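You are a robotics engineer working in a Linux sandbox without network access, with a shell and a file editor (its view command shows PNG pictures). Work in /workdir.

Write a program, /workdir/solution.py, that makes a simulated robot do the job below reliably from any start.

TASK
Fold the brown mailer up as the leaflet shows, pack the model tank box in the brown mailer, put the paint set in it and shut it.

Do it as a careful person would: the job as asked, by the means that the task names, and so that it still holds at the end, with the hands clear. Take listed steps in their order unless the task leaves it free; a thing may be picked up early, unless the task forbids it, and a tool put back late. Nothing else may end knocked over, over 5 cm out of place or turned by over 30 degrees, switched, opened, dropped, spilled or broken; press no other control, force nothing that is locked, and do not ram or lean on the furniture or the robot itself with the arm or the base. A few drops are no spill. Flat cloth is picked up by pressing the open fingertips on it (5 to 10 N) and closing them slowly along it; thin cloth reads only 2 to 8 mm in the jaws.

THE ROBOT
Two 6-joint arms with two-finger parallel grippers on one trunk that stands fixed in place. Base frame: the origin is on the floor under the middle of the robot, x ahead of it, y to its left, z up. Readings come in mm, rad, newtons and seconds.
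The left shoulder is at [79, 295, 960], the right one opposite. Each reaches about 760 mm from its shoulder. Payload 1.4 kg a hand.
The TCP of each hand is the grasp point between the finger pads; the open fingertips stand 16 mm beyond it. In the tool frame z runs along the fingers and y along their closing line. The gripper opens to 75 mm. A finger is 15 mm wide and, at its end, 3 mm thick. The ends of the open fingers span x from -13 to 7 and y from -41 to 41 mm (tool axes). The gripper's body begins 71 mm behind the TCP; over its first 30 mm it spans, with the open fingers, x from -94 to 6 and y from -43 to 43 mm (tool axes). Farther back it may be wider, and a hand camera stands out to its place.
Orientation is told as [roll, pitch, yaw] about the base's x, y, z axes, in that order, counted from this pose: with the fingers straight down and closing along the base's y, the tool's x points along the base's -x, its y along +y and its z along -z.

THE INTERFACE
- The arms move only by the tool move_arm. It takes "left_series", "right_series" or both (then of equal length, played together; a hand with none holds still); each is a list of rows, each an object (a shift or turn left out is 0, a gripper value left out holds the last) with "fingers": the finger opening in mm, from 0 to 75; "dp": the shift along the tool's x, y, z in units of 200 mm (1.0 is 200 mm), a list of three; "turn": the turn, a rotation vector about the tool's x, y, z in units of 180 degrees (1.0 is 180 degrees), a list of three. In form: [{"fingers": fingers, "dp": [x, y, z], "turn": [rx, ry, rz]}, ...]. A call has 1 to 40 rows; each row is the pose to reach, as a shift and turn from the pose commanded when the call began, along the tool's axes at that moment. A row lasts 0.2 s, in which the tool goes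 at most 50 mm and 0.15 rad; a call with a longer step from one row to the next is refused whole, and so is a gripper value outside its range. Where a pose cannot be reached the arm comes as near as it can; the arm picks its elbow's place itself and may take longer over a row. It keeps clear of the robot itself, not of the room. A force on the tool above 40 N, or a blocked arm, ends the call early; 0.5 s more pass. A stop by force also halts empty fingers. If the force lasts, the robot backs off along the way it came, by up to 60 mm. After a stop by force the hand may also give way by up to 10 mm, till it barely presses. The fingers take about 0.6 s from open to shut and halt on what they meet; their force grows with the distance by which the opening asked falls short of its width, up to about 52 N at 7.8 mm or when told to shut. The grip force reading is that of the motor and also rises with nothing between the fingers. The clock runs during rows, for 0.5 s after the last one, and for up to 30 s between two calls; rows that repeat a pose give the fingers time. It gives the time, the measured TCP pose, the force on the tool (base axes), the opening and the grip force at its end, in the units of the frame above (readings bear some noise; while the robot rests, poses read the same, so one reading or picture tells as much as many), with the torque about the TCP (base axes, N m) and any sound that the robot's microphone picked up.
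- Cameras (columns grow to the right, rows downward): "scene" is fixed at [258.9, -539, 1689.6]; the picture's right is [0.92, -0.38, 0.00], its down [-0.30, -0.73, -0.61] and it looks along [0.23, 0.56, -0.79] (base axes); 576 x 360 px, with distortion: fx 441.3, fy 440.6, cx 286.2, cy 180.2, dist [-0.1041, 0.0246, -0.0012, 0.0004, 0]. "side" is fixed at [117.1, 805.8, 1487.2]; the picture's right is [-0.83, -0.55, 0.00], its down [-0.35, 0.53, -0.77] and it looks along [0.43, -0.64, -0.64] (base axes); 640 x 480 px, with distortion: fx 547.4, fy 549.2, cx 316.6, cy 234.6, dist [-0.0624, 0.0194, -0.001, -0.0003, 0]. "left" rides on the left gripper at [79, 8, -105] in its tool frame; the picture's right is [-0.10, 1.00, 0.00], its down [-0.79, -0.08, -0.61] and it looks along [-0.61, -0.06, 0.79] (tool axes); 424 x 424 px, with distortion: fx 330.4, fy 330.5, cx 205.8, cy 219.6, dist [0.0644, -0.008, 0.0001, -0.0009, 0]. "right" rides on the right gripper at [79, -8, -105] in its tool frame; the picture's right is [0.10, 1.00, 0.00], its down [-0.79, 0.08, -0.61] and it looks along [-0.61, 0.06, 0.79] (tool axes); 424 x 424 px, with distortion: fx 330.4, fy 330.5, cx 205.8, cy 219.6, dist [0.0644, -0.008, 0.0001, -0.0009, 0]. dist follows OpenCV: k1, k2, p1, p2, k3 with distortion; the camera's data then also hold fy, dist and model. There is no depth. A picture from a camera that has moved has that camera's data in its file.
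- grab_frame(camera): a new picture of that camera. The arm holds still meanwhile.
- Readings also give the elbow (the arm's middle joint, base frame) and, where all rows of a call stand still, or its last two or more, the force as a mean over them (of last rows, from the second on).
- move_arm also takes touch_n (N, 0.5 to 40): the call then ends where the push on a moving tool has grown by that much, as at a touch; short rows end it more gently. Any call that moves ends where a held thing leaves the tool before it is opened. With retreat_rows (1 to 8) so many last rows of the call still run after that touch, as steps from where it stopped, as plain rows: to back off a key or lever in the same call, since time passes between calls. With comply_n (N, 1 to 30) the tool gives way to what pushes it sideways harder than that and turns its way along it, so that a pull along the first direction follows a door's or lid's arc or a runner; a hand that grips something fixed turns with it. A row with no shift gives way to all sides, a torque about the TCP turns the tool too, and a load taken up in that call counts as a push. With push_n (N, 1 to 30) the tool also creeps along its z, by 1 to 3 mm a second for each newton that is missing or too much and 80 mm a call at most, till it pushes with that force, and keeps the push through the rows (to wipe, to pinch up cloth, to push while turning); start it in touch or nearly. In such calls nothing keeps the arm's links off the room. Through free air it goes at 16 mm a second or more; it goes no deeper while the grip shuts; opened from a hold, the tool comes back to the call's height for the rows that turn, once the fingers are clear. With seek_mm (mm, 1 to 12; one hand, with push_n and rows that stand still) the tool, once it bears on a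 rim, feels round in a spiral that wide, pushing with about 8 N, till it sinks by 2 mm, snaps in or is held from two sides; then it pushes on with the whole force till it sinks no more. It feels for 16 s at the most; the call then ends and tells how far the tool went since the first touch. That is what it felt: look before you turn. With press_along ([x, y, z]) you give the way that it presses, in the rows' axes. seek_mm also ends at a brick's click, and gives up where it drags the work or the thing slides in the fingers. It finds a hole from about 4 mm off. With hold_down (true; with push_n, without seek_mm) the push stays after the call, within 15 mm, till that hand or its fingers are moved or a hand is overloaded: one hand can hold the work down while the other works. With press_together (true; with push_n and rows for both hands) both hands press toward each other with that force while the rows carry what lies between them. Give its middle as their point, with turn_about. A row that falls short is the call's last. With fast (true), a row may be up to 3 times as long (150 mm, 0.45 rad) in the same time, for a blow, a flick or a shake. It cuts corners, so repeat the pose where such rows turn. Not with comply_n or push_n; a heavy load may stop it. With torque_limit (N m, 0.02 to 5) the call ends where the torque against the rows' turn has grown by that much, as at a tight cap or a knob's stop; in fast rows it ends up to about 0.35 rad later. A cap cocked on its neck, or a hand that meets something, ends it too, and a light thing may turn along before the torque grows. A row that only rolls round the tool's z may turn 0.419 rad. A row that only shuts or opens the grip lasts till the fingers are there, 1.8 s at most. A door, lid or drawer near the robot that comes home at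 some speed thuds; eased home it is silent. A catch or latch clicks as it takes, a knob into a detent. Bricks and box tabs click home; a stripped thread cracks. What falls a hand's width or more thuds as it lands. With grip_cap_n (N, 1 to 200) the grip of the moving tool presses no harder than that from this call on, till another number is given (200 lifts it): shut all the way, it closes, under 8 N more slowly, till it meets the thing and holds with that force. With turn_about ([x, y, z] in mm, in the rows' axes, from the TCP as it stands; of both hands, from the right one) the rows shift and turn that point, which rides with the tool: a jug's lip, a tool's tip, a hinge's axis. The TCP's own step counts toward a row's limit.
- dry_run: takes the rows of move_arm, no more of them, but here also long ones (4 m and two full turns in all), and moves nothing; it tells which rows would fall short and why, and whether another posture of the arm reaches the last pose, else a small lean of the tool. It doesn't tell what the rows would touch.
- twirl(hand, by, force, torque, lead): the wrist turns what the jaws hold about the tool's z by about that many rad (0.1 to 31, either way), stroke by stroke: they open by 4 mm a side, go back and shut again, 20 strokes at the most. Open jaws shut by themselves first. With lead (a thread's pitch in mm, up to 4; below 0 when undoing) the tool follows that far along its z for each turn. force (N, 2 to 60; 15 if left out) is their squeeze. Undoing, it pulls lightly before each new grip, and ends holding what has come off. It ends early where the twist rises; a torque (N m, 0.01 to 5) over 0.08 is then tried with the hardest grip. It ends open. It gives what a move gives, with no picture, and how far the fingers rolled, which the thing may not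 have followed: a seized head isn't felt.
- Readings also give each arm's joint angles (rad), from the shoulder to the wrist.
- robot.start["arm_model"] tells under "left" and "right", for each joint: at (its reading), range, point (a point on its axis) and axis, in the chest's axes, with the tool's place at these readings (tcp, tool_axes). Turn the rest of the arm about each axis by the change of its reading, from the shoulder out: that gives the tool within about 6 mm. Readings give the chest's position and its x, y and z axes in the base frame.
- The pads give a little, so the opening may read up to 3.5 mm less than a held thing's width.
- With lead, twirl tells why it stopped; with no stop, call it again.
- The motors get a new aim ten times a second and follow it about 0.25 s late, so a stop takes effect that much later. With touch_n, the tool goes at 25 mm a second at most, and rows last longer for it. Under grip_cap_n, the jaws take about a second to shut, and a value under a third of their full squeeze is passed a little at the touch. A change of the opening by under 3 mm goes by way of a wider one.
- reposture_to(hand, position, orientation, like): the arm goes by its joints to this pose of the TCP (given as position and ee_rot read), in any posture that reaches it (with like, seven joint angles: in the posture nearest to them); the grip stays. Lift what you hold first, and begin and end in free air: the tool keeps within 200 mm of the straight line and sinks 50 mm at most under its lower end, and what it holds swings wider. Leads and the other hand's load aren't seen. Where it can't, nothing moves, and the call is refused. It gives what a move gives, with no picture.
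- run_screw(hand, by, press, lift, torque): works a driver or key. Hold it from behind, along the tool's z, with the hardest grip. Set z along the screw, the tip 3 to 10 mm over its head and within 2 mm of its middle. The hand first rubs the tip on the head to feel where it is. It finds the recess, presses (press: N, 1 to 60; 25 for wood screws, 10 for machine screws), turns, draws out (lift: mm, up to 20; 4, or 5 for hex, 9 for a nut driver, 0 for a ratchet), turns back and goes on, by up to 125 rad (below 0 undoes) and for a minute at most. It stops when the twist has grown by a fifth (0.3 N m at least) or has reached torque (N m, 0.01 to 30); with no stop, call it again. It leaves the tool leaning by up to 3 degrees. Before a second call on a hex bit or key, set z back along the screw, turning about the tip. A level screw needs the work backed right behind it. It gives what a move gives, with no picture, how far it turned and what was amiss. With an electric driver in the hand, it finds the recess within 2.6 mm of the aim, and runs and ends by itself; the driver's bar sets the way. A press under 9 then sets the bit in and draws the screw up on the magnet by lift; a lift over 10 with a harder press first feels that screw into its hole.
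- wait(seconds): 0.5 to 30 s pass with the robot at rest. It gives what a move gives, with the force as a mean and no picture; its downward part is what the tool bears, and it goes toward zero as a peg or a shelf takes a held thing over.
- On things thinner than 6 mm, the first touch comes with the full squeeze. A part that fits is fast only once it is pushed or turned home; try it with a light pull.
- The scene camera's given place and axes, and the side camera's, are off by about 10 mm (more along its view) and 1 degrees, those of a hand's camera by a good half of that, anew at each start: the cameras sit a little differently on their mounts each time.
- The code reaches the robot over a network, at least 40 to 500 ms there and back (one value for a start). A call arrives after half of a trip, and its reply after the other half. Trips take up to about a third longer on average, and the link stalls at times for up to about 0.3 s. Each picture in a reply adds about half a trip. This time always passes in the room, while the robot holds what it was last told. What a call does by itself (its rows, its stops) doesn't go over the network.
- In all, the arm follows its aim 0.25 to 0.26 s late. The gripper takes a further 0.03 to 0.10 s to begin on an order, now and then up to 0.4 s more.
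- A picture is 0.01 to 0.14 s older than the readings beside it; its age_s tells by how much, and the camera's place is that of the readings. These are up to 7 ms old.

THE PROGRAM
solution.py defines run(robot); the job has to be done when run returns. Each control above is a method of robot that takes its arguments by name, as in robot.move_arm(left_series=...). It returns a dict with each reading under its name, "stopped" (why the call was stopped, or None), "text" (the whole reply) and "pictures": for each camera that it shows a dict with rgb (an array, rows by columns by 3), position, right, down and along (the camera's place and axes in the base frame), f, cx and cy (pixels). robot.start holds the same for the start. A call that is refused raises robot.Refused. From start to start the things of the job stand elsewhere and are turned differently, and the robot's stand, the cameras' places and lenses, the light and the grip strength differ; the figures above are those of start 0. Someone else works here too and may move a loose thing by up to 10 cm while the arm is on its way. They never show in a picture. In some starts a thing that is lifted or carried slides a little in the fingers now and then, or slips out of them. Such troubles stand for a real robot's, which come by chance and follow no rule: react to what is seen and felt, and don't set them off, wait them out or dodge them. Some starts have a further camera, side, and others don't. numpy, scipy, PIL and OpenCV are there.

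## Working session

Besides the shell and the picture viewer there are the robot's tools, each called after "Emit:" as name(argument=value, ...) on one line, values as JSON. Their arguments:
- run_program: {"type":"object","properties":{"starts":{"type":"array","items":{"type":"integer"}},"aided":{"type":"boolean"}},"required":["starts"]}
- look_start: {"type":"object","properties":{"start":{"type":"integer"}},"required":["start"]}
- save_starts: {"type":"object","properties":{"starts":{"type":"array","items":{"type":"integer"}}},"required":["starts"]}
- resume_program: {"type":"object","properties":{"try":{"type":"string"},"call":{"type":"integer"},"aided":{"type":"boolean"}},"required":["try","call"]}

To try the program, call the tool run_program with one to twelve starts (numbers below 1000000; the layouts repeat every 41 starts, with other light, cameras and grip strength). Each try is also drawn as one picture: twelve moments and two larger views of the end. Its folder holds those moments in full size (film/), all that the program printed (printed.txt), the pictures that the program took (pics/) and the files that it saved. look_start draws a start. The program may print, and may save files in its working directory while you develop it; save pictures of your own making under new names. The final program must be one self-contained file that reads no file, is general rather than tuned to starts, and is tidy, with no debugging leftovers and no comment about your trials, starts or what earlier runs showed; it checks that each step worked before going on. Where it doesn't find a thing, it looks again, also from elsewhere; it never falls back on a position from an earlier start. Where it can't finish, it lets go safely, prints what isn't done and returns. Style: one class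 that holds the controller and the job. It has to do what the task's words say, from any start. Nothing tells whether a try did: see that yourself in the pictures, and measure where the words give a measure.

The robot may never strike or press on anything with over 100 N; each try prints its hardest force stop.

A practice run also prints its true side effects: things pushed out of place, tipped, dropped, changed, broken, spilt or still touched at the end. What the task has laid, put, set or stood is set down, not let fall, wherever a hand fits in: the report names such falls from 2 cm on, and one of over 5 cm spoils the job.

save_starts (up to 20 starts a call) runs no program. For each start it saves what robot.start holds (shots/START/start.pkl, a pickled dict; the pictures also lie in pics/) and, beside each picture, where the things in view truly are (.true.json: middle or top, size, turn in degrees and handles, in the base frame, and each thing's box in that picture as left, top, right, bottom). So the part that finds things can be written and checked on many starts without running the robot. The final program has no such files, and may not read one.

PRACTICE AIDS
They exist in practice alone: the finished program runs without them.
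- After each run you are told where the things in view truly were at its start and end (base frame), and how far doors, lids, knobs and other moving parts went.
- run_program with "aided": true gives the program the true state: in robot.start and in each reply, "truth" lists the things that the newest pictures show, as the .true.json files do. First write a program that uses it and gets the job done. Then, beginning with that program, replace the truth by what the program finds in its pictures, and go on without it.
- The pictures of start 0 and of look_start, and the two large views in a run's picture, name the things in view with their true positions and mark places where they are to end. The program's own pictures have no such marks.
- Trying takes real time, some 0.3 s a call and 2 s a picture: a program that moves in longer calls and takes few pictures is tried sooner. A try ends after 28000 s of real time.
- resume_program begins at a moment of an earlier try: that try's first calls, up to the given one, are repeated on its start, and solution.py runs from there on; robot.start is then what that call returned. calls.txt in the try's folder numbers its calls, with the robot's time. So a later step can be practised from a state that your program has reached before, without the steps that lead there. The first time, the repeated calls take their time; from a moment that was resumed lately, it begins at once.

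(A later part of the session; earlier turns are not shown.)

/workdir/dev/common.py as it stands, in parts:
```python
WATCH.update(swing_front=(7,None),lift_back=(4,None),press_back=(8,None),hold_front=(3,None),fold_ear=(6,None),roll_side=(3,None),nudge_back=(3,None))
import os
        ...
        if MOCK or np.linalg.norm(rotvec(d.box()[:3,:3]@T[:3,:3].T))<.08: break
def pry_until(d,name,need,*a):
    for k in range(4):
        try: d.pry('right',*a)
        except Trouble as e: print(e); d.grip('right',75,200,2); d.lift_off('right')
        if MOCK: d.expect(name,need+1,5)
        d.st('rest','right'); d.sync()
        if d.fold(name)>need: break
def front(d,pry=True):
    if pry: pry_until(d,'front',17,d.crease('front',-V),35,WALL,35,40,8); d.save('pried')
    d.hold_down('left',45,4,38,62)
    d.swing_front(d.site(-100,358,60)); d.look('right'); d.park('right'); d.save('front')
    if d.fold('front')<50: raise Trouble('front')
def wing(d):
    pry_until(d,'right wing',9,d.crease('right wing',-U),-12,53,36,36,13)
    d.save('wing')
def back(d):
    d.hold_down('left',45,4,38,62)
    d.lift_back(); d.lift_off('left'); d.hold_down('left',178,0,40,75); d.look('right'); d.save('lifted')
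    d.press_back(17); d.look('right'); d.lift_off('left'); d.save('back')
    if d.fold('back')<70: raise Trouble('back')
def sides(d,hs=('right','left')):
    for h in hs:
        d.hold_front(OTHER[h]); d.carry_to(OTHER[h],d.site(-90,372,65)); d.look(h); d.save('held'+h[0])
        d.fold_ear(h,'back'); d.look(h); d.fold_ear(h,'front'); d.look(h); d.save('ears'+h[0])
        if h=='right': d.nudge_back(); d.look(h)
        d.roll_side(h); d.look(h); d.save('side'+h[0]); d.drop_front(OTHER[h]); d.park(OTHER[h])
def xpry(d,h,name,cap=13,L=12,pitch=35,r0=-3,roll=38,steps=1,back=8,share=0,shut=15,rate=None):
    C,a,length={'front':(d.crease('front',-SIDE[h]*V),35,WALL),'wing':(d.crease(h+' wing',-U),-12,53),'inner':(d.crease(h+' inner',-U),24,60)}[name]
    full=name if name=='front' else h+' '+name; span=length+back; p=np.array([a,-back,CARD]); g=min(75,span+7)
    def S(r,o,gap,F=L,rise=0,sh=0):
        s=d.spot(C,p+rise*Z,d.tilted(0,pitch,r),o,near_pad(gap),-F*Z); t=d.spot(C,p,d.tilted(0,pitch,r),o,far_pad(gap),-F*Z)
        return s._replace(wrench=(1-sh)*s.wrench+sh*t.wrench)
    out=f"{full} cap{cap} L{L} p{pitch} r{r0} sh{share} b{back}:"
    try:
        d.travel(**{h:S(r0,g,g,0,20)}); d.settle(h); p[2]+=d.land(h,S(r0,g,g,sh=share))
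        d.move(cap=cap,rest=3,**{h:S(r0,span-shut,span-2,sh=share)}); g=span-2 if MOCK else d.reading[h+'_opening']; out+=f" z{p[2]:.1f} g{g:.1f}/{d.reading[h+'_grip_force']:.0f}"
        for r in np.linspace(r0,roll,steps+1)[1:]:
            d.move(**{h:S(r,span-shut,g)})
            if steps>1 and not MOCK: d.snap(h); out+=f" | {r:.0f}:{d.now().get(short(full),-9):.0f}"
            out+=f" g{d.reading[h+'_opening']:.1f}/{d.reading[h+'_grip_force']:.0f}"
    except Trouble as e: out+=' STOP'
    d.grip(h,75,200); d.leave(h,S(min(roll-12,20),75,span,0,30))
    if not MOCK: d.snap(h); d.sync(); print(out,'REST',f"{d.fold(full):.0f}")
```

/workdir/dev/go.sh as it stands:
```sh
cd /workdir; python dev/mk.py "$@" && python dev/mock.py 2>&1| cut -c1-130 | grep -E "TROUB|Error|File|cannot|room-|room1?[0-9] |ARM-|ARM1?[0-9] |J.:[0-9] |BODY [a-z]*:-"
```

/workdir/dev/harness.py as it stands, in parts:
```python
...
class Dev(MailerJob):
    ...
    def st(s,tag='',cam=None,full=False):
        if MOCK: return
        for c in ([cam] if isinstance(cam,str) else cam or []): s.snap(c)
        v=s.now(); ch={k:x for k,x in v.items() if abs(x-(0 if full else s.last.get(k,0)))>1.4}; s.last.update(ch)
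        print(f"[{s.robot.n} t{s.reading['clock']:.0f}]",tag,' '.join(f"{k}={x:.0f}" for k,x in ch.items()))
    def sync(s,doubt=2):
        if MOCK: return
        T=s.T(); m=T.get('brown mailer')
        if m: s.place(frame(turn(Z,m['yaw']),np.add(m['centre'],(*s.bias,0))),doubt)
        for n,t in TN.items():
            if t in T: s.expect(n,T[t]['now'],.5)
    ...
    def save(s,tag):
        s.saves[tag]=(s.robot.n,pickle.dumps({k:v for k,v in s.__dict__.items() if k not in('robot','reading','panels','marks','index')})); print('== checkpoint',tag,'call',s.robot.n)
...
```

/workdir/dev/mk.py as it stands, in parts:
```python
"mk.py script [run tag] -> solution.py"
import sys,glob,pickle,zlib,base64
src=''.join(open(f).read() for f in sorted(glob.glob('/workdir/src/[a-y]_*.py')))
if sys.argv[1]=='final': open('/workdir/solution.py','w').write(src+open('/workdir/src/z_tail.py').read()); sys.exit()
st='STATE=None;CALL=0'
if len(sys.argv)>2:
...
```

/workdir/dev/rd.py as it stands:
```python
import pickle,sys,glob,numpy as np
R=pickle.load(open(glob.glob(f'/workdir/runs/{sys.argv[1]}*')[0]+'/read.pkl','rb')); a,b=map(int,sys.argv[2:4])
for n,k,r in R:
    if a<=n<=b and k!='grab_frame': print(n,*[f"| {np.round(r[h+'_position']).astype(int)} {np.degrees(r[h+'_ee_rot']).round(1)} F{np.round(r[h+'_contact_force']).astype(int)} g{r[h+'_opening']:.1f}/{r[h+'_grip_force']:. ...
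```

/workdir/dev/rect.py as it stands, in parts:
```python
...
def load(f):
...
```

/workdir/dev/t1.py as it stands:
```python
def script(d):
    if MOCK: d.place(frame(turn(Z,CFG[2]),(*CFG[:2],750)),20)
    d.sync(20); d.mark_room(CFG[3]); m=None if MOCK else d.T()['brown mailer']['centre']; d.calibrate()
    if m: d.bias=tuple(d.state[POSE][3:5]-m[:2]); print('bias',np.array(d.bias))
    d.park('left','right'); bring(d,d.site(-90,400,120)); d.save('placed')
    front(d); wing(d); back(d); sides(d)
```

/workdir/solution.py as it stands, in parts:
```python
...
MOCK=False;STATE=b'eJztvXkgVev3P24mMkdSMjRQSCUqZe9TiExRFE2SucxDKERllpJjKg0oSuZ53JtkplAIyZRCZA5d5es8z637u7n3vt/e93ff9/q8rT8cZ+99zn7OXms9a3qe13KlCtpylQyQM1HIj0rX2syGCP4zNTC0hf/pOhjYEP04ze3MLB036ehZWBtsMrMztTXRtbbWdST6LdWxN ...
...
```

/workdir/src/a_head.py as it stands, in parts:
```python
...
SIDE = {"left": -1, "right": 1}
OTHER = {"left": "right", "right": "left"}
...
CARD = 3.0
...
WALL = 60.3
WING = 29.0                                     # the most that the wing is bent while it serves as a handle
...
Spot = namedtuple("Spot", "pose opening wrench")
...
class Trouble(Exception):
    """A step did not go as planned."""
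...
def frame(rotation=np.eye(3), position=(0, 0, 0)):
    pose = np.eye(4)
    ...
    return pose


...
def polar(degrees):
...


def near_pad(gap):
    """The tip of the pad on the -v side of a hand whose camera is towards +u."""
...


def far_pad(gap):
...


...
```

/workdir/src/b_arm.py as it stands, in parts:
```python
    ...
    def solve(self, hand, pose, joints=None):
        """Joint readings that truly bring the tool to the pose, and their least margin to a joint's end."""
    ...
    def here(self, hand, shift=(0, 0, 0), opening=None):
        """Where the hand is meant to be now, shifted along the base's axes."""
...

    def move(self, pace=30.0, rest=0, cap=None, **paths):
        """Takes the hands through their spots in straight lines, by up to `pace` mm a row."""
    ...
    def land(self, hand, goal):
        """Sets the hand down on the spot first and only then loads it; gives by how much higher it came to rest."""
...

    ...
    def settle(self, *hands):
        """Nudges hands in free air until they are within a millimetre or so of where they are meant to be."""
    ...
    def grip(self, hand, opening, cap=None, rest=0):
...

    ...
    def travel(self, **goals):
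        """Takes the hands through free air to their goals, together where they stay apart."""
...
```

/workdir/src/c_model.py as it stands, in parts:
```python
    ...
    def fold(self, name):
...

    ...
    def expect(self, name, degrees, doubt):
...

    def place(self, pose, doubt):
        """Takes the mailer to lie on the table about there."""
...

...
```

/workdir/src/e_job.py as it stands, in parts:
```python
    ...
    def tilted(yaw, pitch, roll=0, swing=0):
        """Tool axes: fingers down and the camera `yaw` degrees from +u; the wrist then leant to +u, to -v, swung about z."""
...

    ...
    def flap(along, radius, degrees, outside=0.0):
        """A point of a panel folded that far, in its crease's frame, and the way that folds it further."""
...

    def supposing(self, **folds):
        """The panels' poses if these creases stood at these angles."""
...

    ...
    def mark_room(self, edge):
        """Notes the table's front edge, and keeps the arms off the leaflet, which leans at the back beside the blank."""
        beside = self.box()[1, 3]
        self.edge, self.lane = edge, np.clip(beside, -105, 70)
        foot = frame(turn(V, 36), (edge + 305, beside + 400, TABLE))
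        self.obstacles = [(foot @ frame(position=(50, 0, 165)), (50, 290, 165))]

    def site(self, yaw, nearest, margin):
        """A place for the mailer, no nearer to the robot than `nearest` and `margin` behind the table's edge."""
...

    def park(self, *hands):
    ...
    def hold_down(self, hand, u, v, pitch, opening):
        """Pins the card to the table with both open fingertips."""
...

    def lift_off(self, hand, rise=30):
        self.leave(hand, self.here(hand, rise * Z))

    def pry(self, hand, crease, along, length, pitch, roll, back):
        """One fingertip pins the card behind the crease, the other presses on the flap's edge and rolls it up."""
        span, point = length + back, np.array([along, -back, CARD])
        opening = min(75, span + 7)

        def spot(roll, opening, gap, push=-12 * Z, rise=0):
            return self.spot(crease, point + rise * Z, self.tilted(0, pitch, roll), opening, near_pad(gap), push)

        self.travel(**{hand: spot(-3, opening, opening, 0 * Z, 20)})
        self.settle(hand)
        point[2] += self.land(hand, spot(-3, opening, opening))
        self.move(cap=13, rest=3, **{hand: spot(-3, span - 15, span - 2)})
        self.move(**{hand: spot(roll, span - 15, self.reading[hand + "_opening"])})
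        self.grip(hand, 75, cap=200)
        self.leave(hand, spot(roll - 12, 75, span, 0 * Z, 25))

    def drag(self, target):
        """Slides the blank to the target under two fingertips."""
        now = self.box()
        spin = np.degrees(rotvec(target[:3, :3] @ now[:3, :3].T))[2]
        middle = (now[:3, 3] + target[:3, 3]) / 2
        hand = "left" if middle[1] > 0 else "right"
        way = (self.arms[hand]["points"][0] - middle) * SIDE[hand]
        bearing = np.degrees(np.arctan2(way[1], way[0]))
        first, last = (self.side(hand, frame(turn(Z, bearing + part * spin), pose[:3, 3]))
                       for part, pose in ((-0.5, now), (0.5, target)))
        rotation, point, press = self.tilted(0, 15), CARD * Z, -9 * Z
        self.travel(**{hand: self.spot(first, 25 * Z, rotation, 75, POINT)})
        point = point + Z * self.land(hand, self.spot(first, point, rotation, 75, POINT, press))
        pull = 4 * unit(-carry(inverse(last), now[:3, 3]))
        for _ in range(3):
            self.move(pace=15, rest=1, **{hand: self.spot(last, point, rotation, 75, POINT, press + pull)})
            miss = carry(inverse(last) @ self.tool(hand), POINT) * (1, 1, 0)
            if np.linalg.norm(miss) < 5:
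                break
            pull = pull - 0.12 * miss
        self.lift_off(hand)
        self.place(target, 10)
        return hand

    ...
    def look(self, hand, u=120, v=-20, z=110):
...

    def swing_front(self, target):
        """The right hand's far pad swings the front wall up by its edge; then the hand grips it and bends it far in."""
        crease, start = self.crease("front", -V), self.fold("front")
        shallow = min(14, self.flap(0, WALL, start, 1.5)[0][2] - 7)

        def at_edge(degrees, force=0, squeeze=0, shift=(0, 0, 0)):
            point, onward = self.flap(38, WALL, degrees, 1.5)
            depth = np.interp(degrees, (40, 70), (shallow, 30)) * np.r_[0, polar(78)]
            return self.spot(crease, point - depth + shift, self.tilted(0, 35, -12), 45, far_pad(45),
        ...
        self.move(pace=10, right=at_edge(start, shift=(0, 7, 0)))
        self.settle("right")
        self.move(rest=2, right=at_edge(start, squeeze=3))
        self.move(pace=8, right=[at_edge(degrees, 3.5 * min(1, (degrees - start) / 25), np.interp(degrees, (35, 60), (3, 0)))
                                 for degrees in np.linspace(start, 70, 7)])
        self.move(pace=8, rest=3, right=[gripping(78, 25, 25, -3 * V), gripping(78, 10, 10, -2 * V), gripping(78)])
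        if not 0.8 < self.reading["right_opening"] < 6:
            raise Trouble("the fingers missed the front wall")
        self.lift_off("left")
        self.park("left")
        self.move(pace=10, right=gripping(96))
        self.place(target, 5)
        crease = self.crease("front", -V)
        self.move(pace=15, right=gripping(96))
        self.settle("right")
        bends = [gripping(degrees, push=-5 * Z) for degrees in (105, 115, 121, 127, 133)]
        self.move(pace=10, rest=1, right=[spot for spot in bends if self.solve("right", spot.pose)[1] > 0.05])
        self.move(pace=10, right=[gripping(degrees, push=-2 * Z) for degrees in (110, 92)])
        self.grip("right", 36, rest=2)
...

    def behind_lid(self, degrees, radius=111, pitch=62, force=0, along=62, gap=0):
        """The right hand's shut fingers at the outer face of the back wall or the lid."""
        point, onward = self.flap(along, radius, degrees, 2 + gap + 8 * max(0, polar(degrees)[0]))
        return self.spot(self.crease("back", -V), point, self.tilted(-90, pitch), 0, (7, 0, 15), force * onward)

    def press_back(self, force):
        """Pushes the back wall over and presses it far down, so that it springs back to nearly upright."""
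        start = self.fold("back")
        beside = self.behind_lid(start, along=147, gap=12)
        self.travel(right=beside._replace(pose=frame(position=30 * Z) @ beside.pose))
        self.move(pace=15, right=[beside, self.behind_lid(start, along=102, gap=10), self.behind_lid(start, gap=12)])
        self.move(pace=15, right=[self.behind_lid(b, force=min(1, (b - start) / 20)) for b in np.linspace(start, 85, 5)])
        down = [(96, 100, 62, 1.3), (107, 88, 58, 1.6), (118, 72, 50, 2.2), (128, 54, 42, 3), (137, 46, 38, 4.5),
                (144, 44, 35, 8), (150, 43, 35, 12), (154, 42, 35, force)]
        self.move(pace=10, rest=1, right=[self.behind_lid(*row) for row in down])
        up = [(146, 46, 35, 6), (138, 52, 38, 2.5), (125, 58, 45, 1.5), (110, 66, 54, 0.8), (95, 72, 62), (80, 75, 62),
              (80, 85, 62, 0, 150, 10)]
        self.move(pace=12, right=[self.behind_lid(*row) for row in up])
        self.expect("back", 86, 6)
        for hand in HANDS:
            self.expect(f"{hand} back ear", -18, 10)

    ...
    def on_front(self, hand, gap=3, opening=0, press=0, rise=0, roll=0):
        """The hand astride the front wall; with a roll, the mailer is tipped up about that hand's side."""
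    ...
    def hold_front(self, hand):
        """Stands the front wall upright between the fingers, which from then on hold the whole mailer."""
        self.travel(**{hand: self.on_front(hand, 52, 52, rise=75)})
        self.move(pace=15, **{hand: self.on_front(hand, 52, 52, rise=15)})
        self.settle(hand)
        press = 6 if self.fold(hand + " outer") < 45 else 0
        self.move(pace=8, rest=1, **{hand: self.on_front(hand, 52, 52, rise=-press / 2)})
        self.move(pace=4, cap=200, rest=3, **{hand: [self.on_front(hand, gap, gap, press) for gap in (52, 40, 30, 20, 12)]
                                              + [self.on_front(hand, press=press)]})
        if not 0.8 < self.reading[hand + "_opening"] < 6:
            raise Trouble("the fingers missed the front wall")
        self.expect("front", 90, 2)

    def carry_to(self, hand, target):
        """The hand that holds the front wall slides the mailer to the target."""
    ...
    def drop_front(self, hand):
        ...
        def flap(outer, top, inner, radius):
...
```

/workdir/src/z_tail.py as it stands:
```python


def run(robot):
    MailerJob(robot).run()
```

```bash
cd /workdir; cat > dev/t2.py <<'E'
def script(d):
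    xpry(d,'right','front',cap=13,steps=5,pitch=10,roll=34,shut=22)
    xpry(d,'right','wing',cap=13,steps=5,back=8,pitch=10,shut=22); xpry(d,'right','inner',cap=7,steps=5,pitch=35,back=6); d.park('right')
    xpry(d,'left','inner',cap=13,steps=5,pitch=0,back=5); d.park('left')
E
sh dev/go.sh t2 059_start32 placed; cat dev/fing.py | head -20
```

```text
resume /workdir/runs/059_start32 24
TROUBLE the right hand cannot reach [ 559. -111.  774.]
  File "solution.py", line 1062, in script
  File "solution.py", line 1058, in xpry
  File "solution.py", line 226, in leave
from flat import *
np.set_printoptions(precision=1,suppress=True,linewidth=200)
R0=np.diag([-1.,1,-1]); inv=np.linalg.inv
MT={(6,'left'):[-.68,-.61,.12,-1.47,-1.17,-1.14],(6,'right'):[.3,-.07,.58,-2.6,-.7,-.83],(2,'left'):[.44,.26,.83,-2.7,1.8,2],(2,'right'):[.19,0,-.21,1.4,.5,-15.1],(20,'left'):[.31,-.14,.35,-5.84,6,3.5],(20,'right'):[.17,.14,-.36,2.86,4,-1.1]}
def ray(c,px):
    K=np.array([[c['f'],0,c['cx']],[0,c['fy'],c['cy']],[0,0,1]]); u=cv2.undistortPoints(np.array(px,float).reshape(-1,1,2),K,c['dist']).reshape(-1,2); return np.c_[u,np.ones(len(u))]
for st in(6,2,20):
    log,_,_=pickle.load(open(f'../runs/019_start{st}/cal.pkl','rb'))
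    for h in('left','right'):
        D=[l for l in log if l['h']==h]; l=D[0]; c=l['pic']; T=np.eye(4); T[:3,:3]=Rot.from_euler('xyz',l['last'][h+'_ee_rot']).as_matrix()@R0; T[:3,3]=l['last'][h+'_position']
        m=np.array(MT[st,h]); M=inv(T)@camT(c)@X(np.r_[np.radians(m[:3]),m[3:]]); A={}
        for k,g in enumerate((75,0,40)):
            I=np.percentile([x['pic']['rgb'].max(2) for x in D[k::3]],70,axis=0); I=cv2.resize(I,None,fx=4,fy=4,interpolation=cv2.INTER_CUBIC)
            th=(np.median(I[1500:,:200])*0+np.percentile(I[900:1200],8)+np.median(I[300:600]))/2; dark=I<th; dark[:560]=0
            for sg in((-1,1) if g else (0,)):
                cx=proj(c,ap(inv(M),np.array([0,0,16.])))[0]*4; d=dark.copy()
                if sg: d[:,:int(cx)] &= sg<0; d[:,int(cx):] &= sg>0
                y=np.nonzero(d.any(1))[0][0]; x=np.nonzero(d[y:y+8])[1].mean(); r=M[:3,:3]@ray(c,[[(x-1.5)/4,(y-2)/4]])[0]; A[g,sg]=r
                if g==75 and h=='left' and st==6:
                    px=[[((np.nonzero(d[v])[0][0 if sg>0 else -1])-1.5)/4,(v-1.5)/4] for v in range(y+4,y+620,24)]; r=ray(c,px)@M[:3,:3].T; print('pad',(M[:3,3]+r*((sg*37.5-M[1,3])/r[:,1])[:,None])[:,[0,2]].T)
```

```bash
cd /workdir; sed -i 's/d.leave(h,S(min(roll-12,20),75,span,0,30))/d.leave(h,S(min(roll-22,20),75,span,0,25))/' dev/common.py; sed -i "s/back=8,pitch=10/back=8,pitch=18/" dev/t2.py; sh dev/go.sh t2 059_start32 placed
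```

```text
resume /workdir/runs/059_start32 24
TROUBLE the right hand cannot reach [ 557. -107.  798.]
  File "solution.py", line 1062, in script
  File "solution.py", line 1058, in xpry
  File "solution.py", line 226, in leave
```

```bash
cd /workdir; sed -i "s/back=8,pitch=18/back=8,pitch=28/" dev/t2.py; sh dev/go.sh t2 059_start32 placed
```

```text
resume /workdir/runs/059_start32 24
```

Emit:
resume_program(try="runs/059_start32", call=24, aided=true)

```text
start 32: the program ran to its end; ended at 58 s after 21 calls; force stops 0; side effects: mailer is still touched; mailer front is still touched; picture: runs/061_start32/film.png
truly, at the start (base frame, mm): brown mailer middle [367.0, -10.0, 751.0], turned -92.0 degrees; model tank box middle [440.0, 268.0, 760.0], turned -35.0 degrees; paint set middle [568.0, -231.0, 758.0], turned -57.0 degrees; brown mailer right inner wall middle [359.0, -196.0, 751.0], turned to -0.0 degrees (shut 90.0, open 0.0); brown mailer left inner wall middle [375.0, 176.0, 751.0], turned to -0.0 degrees (shut 90.0, open 0.0); brown mailer right wall top middle [360.0, -163.0, 751.0], turned to -0.0 degrees (shut 90.0, open 0.0); brown mailer left wall top middle [373.0, 143.0, 751.0], turned to -0.0 degrees (shut 90.0, open 0.0); brown mailer right outer wall middle [361.0, -129.0, 751.0], turned to -0.0 degrees (shut 90.0, open 0.0); brown mailer right front ear middle [281.0, -114.0, 751.0], turned to -0.0 degrees (shut 90.0, open 0.0); brown mailer left front ear middle [291.0, 101.0, 751.0], turned to -0.0 degrees (shut 90.0, open 0.0); brown mailer left outer wall middle [372.0, 109.0, 751.0], turned to -0.0 degrees (shut 90.0, open 0.0); brown mailer right back ear middle [442.0, -121.0, 751.0], turned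 to 0.0 degrees (shut 90.0, open 0.0)
truly, at the end (base frame, mm): brown mailer middle [392.0, -14.0, 752.0], turned -92.0 degrees; model tank box middle [440.0, 268.0, 760.0], turned -35.0 degrees; brown mailer inside top [396.0, -14.0, 753.0], turned -92.0 degrees; paint set middle [568.0, -231.0, 758.0], turned -57.0 degrees; brown mailer front wall middle [311.0, -11.0, 758.0], turned to 12.7 degrees (shut 90.0, open 0.0); brown mailer right front ear middle [308.0, -119.0, 758.0], turned to 0.0 degrees (shut 90.0, open 0.0); brown mailer right outer wall middle [387.0, -133.0, 752.0], turned to 0.2 degrees (shut 90.0, open 0.0); brown mailer right wall top middle [386.0, -167.0, 752.0], turned to 0.0 degrees (shut 90.0, open 0.0); brown mailer left front ear middle [316.0, 96.0, 758.0], turned to 0.0 degrees (shut 90.0, open 0.0); brown mailer back wall middle [474.0, -17.0, 752.0], turned to -0.1 degrees (shut 90.0, open 0.0); brown mailer right inner wall middle [385.0, -200.0, 752.0], turned to -0.0 degrees (shut 90.0, open 0.0); brown mailer left outer wall middle [396.0, 105.0, 752.0], turned to 0.1 degrees (shut 90.0, open 0.0); brown mailer right back ear middle [468.0, -124.0, 752.0], turned to 0.3 degrees (shut 90.0, open 0.0); brown mailer left wall top middle [397.0, 139.0, 752.0], turned to -0.0 degrees (shut 90.0, open 0.0); brown mailer left back ear middle [476.0, 90.0, 752.0], turned to 0.0 degrees (shut 90.0, open 0.0); brown mailer left inner wall middle [398.0, 172.0, 752.0], turned to -0.0 degrees (shut 90.0, open 0.0)
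truly, parts that move: brown mailer right inner wall turns from 90 (shut) to 0 (open) degrees: -0 at the start, -0 to -0 on the way, -0 at the end; brown mailer left inner wall turns from 90 (shut) to 0 (open) degrees: -0 at the start, -0 to -0 on the way, -0 at the end; brown mailer right wall top turns from 90 (shut) to 0 (open) degrees: -0 at the start, -0 to -0 on the way, 0 at the end; brown mailer left wall top turns from 90 (shut) to 0 (open) degrees: -0 at the start, -0 to -0 on the way, -0 at the end; brown mailer right outer wall turns from 90 (shut) to 0 (open) degrees: -0 at the start, -0 to 0.2 on the way, 0.2 at the end; brown mailer right front ear turns from 90 (shut) to 0 (open) degrees: -0 at the start, -0 to -0 on the way, 0 at the end; brown mailer left front ear turns from 90 (shut) to 0 (open) degrees: -0 at the start, -0 to -0 on the way, 0 at the end; brown mailer left outer wall turns from 90 (shut) to 0 (open) degrees: -0 at the start, -0 to 0.1 on the way, 0.1 at the end
  reposture 25
  reposture 26
  TXT 43 right hand out of reach, approached as far as the arm can: row 1 (row 1: the arm can't take that pose from this posture; short by 0.0 mm and 0.07 rad)
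TROUBLE a move was cut short: a pose was out of reach
  File "solution.py", line 1061, in script
    xpry(d,'right','front',cap=13,steps=5,pitch=10,roll=34,shut=22)
    ~~~~^^^^^^^^^^^^^^^^^^^^^^^^^^^^^^^^^^^^^^^^^^^^^^^^^^^^^^^^^^^
  File "solution.py", line 1058, in xpry
    d.grip(h,75,200); d.leave(h,S(min(roll-22,20),75,span,0,25))
    ~~~~~~^^^^^^^^^^
  File "solution.py", line 300, in grip
    self.play({hand: [(self.joints[hand], opening, self.wrench[hand])] * (1 + rest)}, cap)
    ~~~~~~~~~^^^^^^^^^^^^^^^^^^^^^^^^^^^^^^^^^^^^^^^^^^^^^^^^^^^^^^^^^^^^^^^^^^^^^^^^^^^^^

[45 t58] at trouble front=13 x=392 y=-14 yaw=-92
real s 31
```

```bash
cd /workdir; python dev/rd.py 061 29 44 right; python - <<'E'
import pickle,numpy as np
log,am=pickle.load(open('/workdir/runs/061_start32/log.pkl','rb'))
for l in log: print(l['n'],[t['now'] for t in l['truth'] if t['name'].endswith('front wall')],np.degrees(l['read']['right']).round(),np.degrees(l['joints']['right']).round())
E
```

```text
29 | [305 -47 786] [ 0.2 -9.8 86.2] F[ 1  1 -1] g75.1/0
30 | [306 -45 769] [ -0.4 -10.5  86.3] F[-1 -1  7] g75.0/0
31 | [305 -45 768] [  0.5 -10.5  86. ] F[2 0 9] g74.6/0
32 | [307 -47 768] [ 0.9 -9.9 86.3] F[-2  1 13] g63.0/8
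33 | [308 -47 772] [ 8.  -9.6 85.1] F[-2 -1 13] g59.9/7
35 | [310 -46 777] [15.2 -9.3 83.8] F[-2  1 12] g58.3/8
37 | [315 -46 782] [22.9 -9.  82.5] F[ 0  2 15] g58.3/15
39 | [319 -46 785] [30.3 -8.8 81.1] F[-4 -2 12] g57.4/12
41 | [324 -46 788] [37.7 -8.  79.9] F[-4 -1 12] g57.1/11
43 | [316 -47 796] [39.7 -7.  79. ] F[0 0 1] g75.0/0
34 [7.3] [ 44.  37. 104.  36.  78. -41.] [ 44.  37. 104.  36.  78. -41.]
36 [14.4] [ 42.  41.  97.  45.  73. -44.] [ 41.  41.  96.  45.  73. -44.]
38 [22.0] [ 39.  47.  88.  56.  67. -47.] [ 39.  46.  88.  55.  68. -47.]
40 [29.4] [ 37.  53.  78.  66.  63. -50.] [ 37.  52.  78.  65.  63. -50.]
42 [36.8] [ 35.  60.  66.  77.  59. -54.] [ 35.  60.  66.  77.  59. -53.]
44 [12.7] [ 36.  60.  66.  80.  58. -54.] [ 36.  60.  66.  80.  58. -54.]
45 [12.7] [ 36.  60.  66.  80.  58. -54.] [ 36.  60.  66.  80.  58. -54.]
```

```bash
cd /workdir
python - <<'E'
s=open('src/e_job.py').read()
a=s.index('    def pry(self'); b=s.index('    def drag(self')
s=s[:a]+s[b:]
a=s.index('    def swing_front(self'); b=s.index('    def behind_lid(self')
s=s[:a]+'''    def pry_front(self, hand):
        """One fingertip pins the base behind the crease, the other presses on the front wall's edge and rolls it up."""
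        crease, point, span = self.crease("front", SIDE[hand] * -V), np.array([35, -8, CARD]), WALL + 8
        pitch = 10 if self.fold("front") < 8 else 35

        def spot(roll, opening, gap, press=12, rise=0):
            return self.spot(crease, point + rise * Z, self.tilted(0, pitch, roll), opening, near_pad(gap), -press * Z)

        self.travel(**{hand: spot(-3, 75, 75, 0, 20 + self.fold("front") / 2)})
        self.settle(hand)
        point[2] += self.land(hand, spot(-3, 75, 75))
        self.move(cap=13, rest=3, **{hand: spot(-3, span - 22, span - 2)})
        gap = self.reading[hand + "_opening"]
        roll = max([26] + [roll for roll in range(28, 42, 2) if self.solve(hand, spot(roll, 75, gap).pose)[1] > 0.24])
        self.move(**{hand: spot(roll, span - 22, gap)})
        self.move(rest=2, cap=200, **{hand: spot(roll - 6, 75, gap, 0)})
        self.move(pace=15, **{hand: spot(10, 75, span, 0, 35)})

    def swing_front(self, hand, target):
        """The far pad swings the front wall up by its edge; the hand grips it, slides the blank home and bends it far in."""
        crease, start = self.crease("front", SIDE[hand] * -V), self.fold("front")
        shallow = min(14, self.flap(0, WALL, start, 1.5)[0][2] - 7)

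        def at_edge(degrees, force=0, squeeze=0, shift=(0, 0, 0)):
            point, onward = self.flap(38, WALL, degrees, 1.5)
            depth = np.interp(degrees, (40, 70), (shallow, 30)) * np.r_[0, polar(78)]
            return self.spot(crease, point - depth + shift, self.tilted(0, 35, -12), 45, far_pad(45),
                             force * onward + squeeze * np.cross(U, onward))

        def gripping(degrees, gap=3, opening=0, push=(0, 0, 0), radius=30):
            point = self.flap(38, radius, degrees, 1.5)[0]
            return self.spot(crease, point, self.tilted(0, 35, degrees - 90), opening, far_pad(gap), push)

        self.hold_down(OTHER[hand], 45, 4, 38, 62)
        self.travel(**{hand: at_edge(start, shift=(0, 10, 22))})
        self.move(pace=10, **{hand: at_edge(start, shift=(0, 7, 0))})
        self.settle(hand)
        self.move(rest=2, **{hand: at_edge(start, squeeze=3)})
        self.move(pace=8, **{hand: [at_edge(a, 3.5 * min(1, (a - start) / 25), np.interp(a, (35, 60), (3, 0)))
                                    for a in np.linspace(start, 70, 7)]})
        self.move(pace=8, rest=3, **{hand: [gripping(78, 25, 25, -3 * V), gripping(78, 10, 10, -2 * V), gripping(78)]})
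        self.check_grip(hand, "the front wall")
        self.lift_off(OTHER[hand])
        self.park(OTHER[hand])
        self.move(pace=10, **{hand: gripping(96)})
        self.place(target, 8)
        crease = self.crease("front", SIDE[hand] * -V)
        self.move(pace=15, **{hand: gripping(96)})
        bends = [gripping(degrees, push=-5 * Z) for degrees in (105, 115, 121, 127, 133)]
        self.move(pace=10, rest=1, **{hand: [spot for spot in bends if self.solve(hand, spot.pose)[1] > 0.14]})
        self.move(pace=10, **{hand: [gripping(degrees, push=-2 * Z) for degrees in (110, 92)]})
        self.grip(hand, 36, rest=2)
        self.move(**{hand: gripping(92, 3, 36, radius=85)})
        self.expect("front", 66, 8)

    def take_wing(self):
        """The left hand tips the blank up by its front wall, and the right one takes the lid's wing between its fingers."""
        crease = self.crease("right wing", -U)

        def under(v, z, gap=45, opening=45):
            return self.spot(crease, (-12, v, z), self.tilted(0, 20, WING - 90), opening, far_pad(gap))

        self.travel(right=under(72, 28))
        self.move(pace=10, right=under(66, 5), left=self.on_front("left", rise=1, roll=6))
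        self.settle("right")
        self.move(pace=6, right=[under(46, 5), under(38, 7), under(29, 11)])
        self.move(pace=6, left=self.on_front("left", press=7))
        self.move(pace=8, cap=14, rest=5, right=[under(28, 14, 20, 20), under(29, 15, 3, 0)])
        self.check_grip("right", "the lid's wing")

    def lift_back(self):
        """The right hand lifts the lid by its wing until the back wall's crease has given."""
        def holding(back, lid, force):
            poses = self.supposing(back=back, lid=lid)
            spot = self.spot(self.crease("right wing", -U - Z, poses), self.flap(-12, 33, WING, 1.5)[0],
                             self.tilted(0, 20 - 0.65 * min(back, 70), WING - 90), 0, far_pad(3))
            return spot._replace(wrench=np.r_[force * poses[self.index["back"]][:3, 2], 0, 0, 0])

        self.hold_down("left", 45, -10, 38, 52)
        self.move(pace=15, right=[holding(back, min(back / 3, 8), min(1.6, back / 20)) for back in range(8, 89, 10)])
        self.move(pace=15, right=[holding(68, 5, 1), holding(44, 0, 0)])
        self.grip("right", 30, cap=200, rest=2)
        self.move(right=Spot(self.here("right").pose @ frame(position=-45 * Z), 30, np.zeros(6)))
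        self.lift_off("left")
        self.expect("back", 42, 10)
        self.expect("right wing", 15, 6)

'''+s[b:]
a=s.index('    def behind_lid(self'); b=s.index('        up = [(146')
s=s[:a]+'''    def behind_lid(self, degrees, radius=111, pitch=62, force=0, along=62, gap=0, inward=0):
        """The right hand's shut fingers at the outer face of the back wall or the lid."""
        point, onward = self.flap(along, radius, degrees, 2 + gap + 8 * max(0, polar(degrees)[0]))
        return self.spot(self.crease("back", -V), point, self.tilted(-90, pitch), 0, (7, 0, 15),
                         force * onward + inward * np.cross(U, onward))

    def press_back(self, force):
        """Pushes the back wall over and presses it far down, so that it springs back to nearly upright."""
        start = self.fold("back")
        self.hold_down("left", 165, 0, 41, 75)
        beside = self.behind_lid(start, along=147, gap=12)
        self.travel(right=beside._replace(pose=frame(position=30 * Z) @ beside.pose))
        self.move(pace=15, right=[beside, self.behind_lid(start, along=102, gap=10), self.behind_lid(start, gap=12)])
        self.move(pace=12, right=[self.behind_lid(b, force=2.5 * part, inward=2 * part)
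                                  for b, part in np.linspace((start, 0), (100, 1), 6)])
        down = [(112, 102, 58, 2.9), (122, 88, 52, 3.5), (130, 68, 45, 4.7), (136, 52, 39, 6.5), (144, 44, 35, 9),
                (150, 43, 35, 13), (154, 42, 35, force)]
        self.move(pace=10, rest=1, right=[self.behind_lid(*row, inward=1.5) for row in down])
'''+s[b:]
s=s.replace('''        self.expect("back", 86, 6)
''','''        self.lift_off("left")
        self.expect("back", 86, 6)
''')
s=s.replace('''        if not 0.8 < self.reading[hand + "_opening"] < 6:
            raise Trouble("the fingers missed the front wall")
''','''        self.check_grip(hand, "the front wall")
''')
s=s.replace('''    def lift_off(self''','''    def check_grip(self, hand, what):
        if not 0.8 < self.reading[hand + "_opening"] < 6:
            raise Trouble(f"the {hand} hand missed {what}")

    def lift_off(self''')
s=s.replace("np.clip(beside, -105, 70)","np.clip(beside, -105, 90)")
open('src/e_job.py','w').write(s)
s=open('dev/common.py').read()
a=s.index('def pry_until'); b=s.index('def sides')
s=s[:a]+'''def front(d,pry=True):
    h='right' if d.lane<0 else 'left'
    for k in range(4*pry):
        try: d.pry_front(h)
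        except Trouble as e: print(e); d.grip(h,75,200,2); d.lift_off(h)
        if MOCK: d.expect('front',12+10*k,5)
        d.st('rest',h); d.sync()
        if d.fold('front')>17: break
    d.save('pried')
    d.swing_front(h,d.site(-100 if h=='right' else -92,358,60)); d.look('right'); d.park('left','right'); d.save('front')
    if d.fold('front')<50: raise Trouble('front')
def wing(d):
    d.hold_front('left'); d.carry_to('left',d.site(-100,358,60)); d.look('right'); d.take_wing(); d.drop_front('left'); d.st('','left'); d.sync()
    d.lift_back(); d.look('right'); d.save('lifted')
def back(d):
    d.press_back(17); d.look('right'); d.save('back')
    if d.fold('back')<70: raise Trouble('back')
'''+s[b:s.index('def xpry')]
s=s.replace("lift_back=(4,None),press_back=(8,None),hold_front=(3,None)","take_wing=(3,None),lift_back=(5,None),press_back=(4,None)").replace("swing_front=(7,None),","")
open('dev/common.py','w').write(s)
E
sed -i 's/d.site(-90,400,120)/d.site(-90,388,60)/' dev/t1.py; for c in "(359,-21,-83,175)" "(367,-165,-83,240)" "(456,76,-101,310)" "(470,-20,-70,345)" "(330,101,-98,210)"; do echo $c; CFG=$c sh dev/go.sh t1; done
```

```text
(359,-21,-83,175)
roll_side:943 l n12 J4:58  ARM17  fing lfe:1,lbe:5 
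(367,-165,-83,240)
calibrate:736 l n18 J5:3    fing  
swing_front:780 r n3 J4:20 room14   fing front:5 
swing_front:782 r n3 J4:21 room19   fing front:-0 
swing_front:783 r n10 J4:21 room19 ARM40  fing front:-3 
TROUBLE the right hand finds no clear way
  File "solution.py", line 1058, in script
  File "solution.py", line 1050, in sides
  File "solution.py", line 1003, in look
(456,76,-101,310)
calibrate:736 l n13 J7:9    fing  
swing_front:780 l n3 J4:23 room17   fing front:5 
hold_down:682 l n14 J7:9    fing  
look:1003 l n17 J7:9    fing  
(470,-20,-70,345)
calibrate:736 r n14 J5:9    fing  
(330,101,-98,210)
calibrate:736 l n14 J7:9    fing  
swing_front:780 l n3 J4:21 room16   fing front:5 
hold_down:682 l n14 J7:6    fing  
look:1003 l n18 J7:5    fing  
```

```bash
cd /workdir; python dev/mk.py t1
```

```text
(no output)
```

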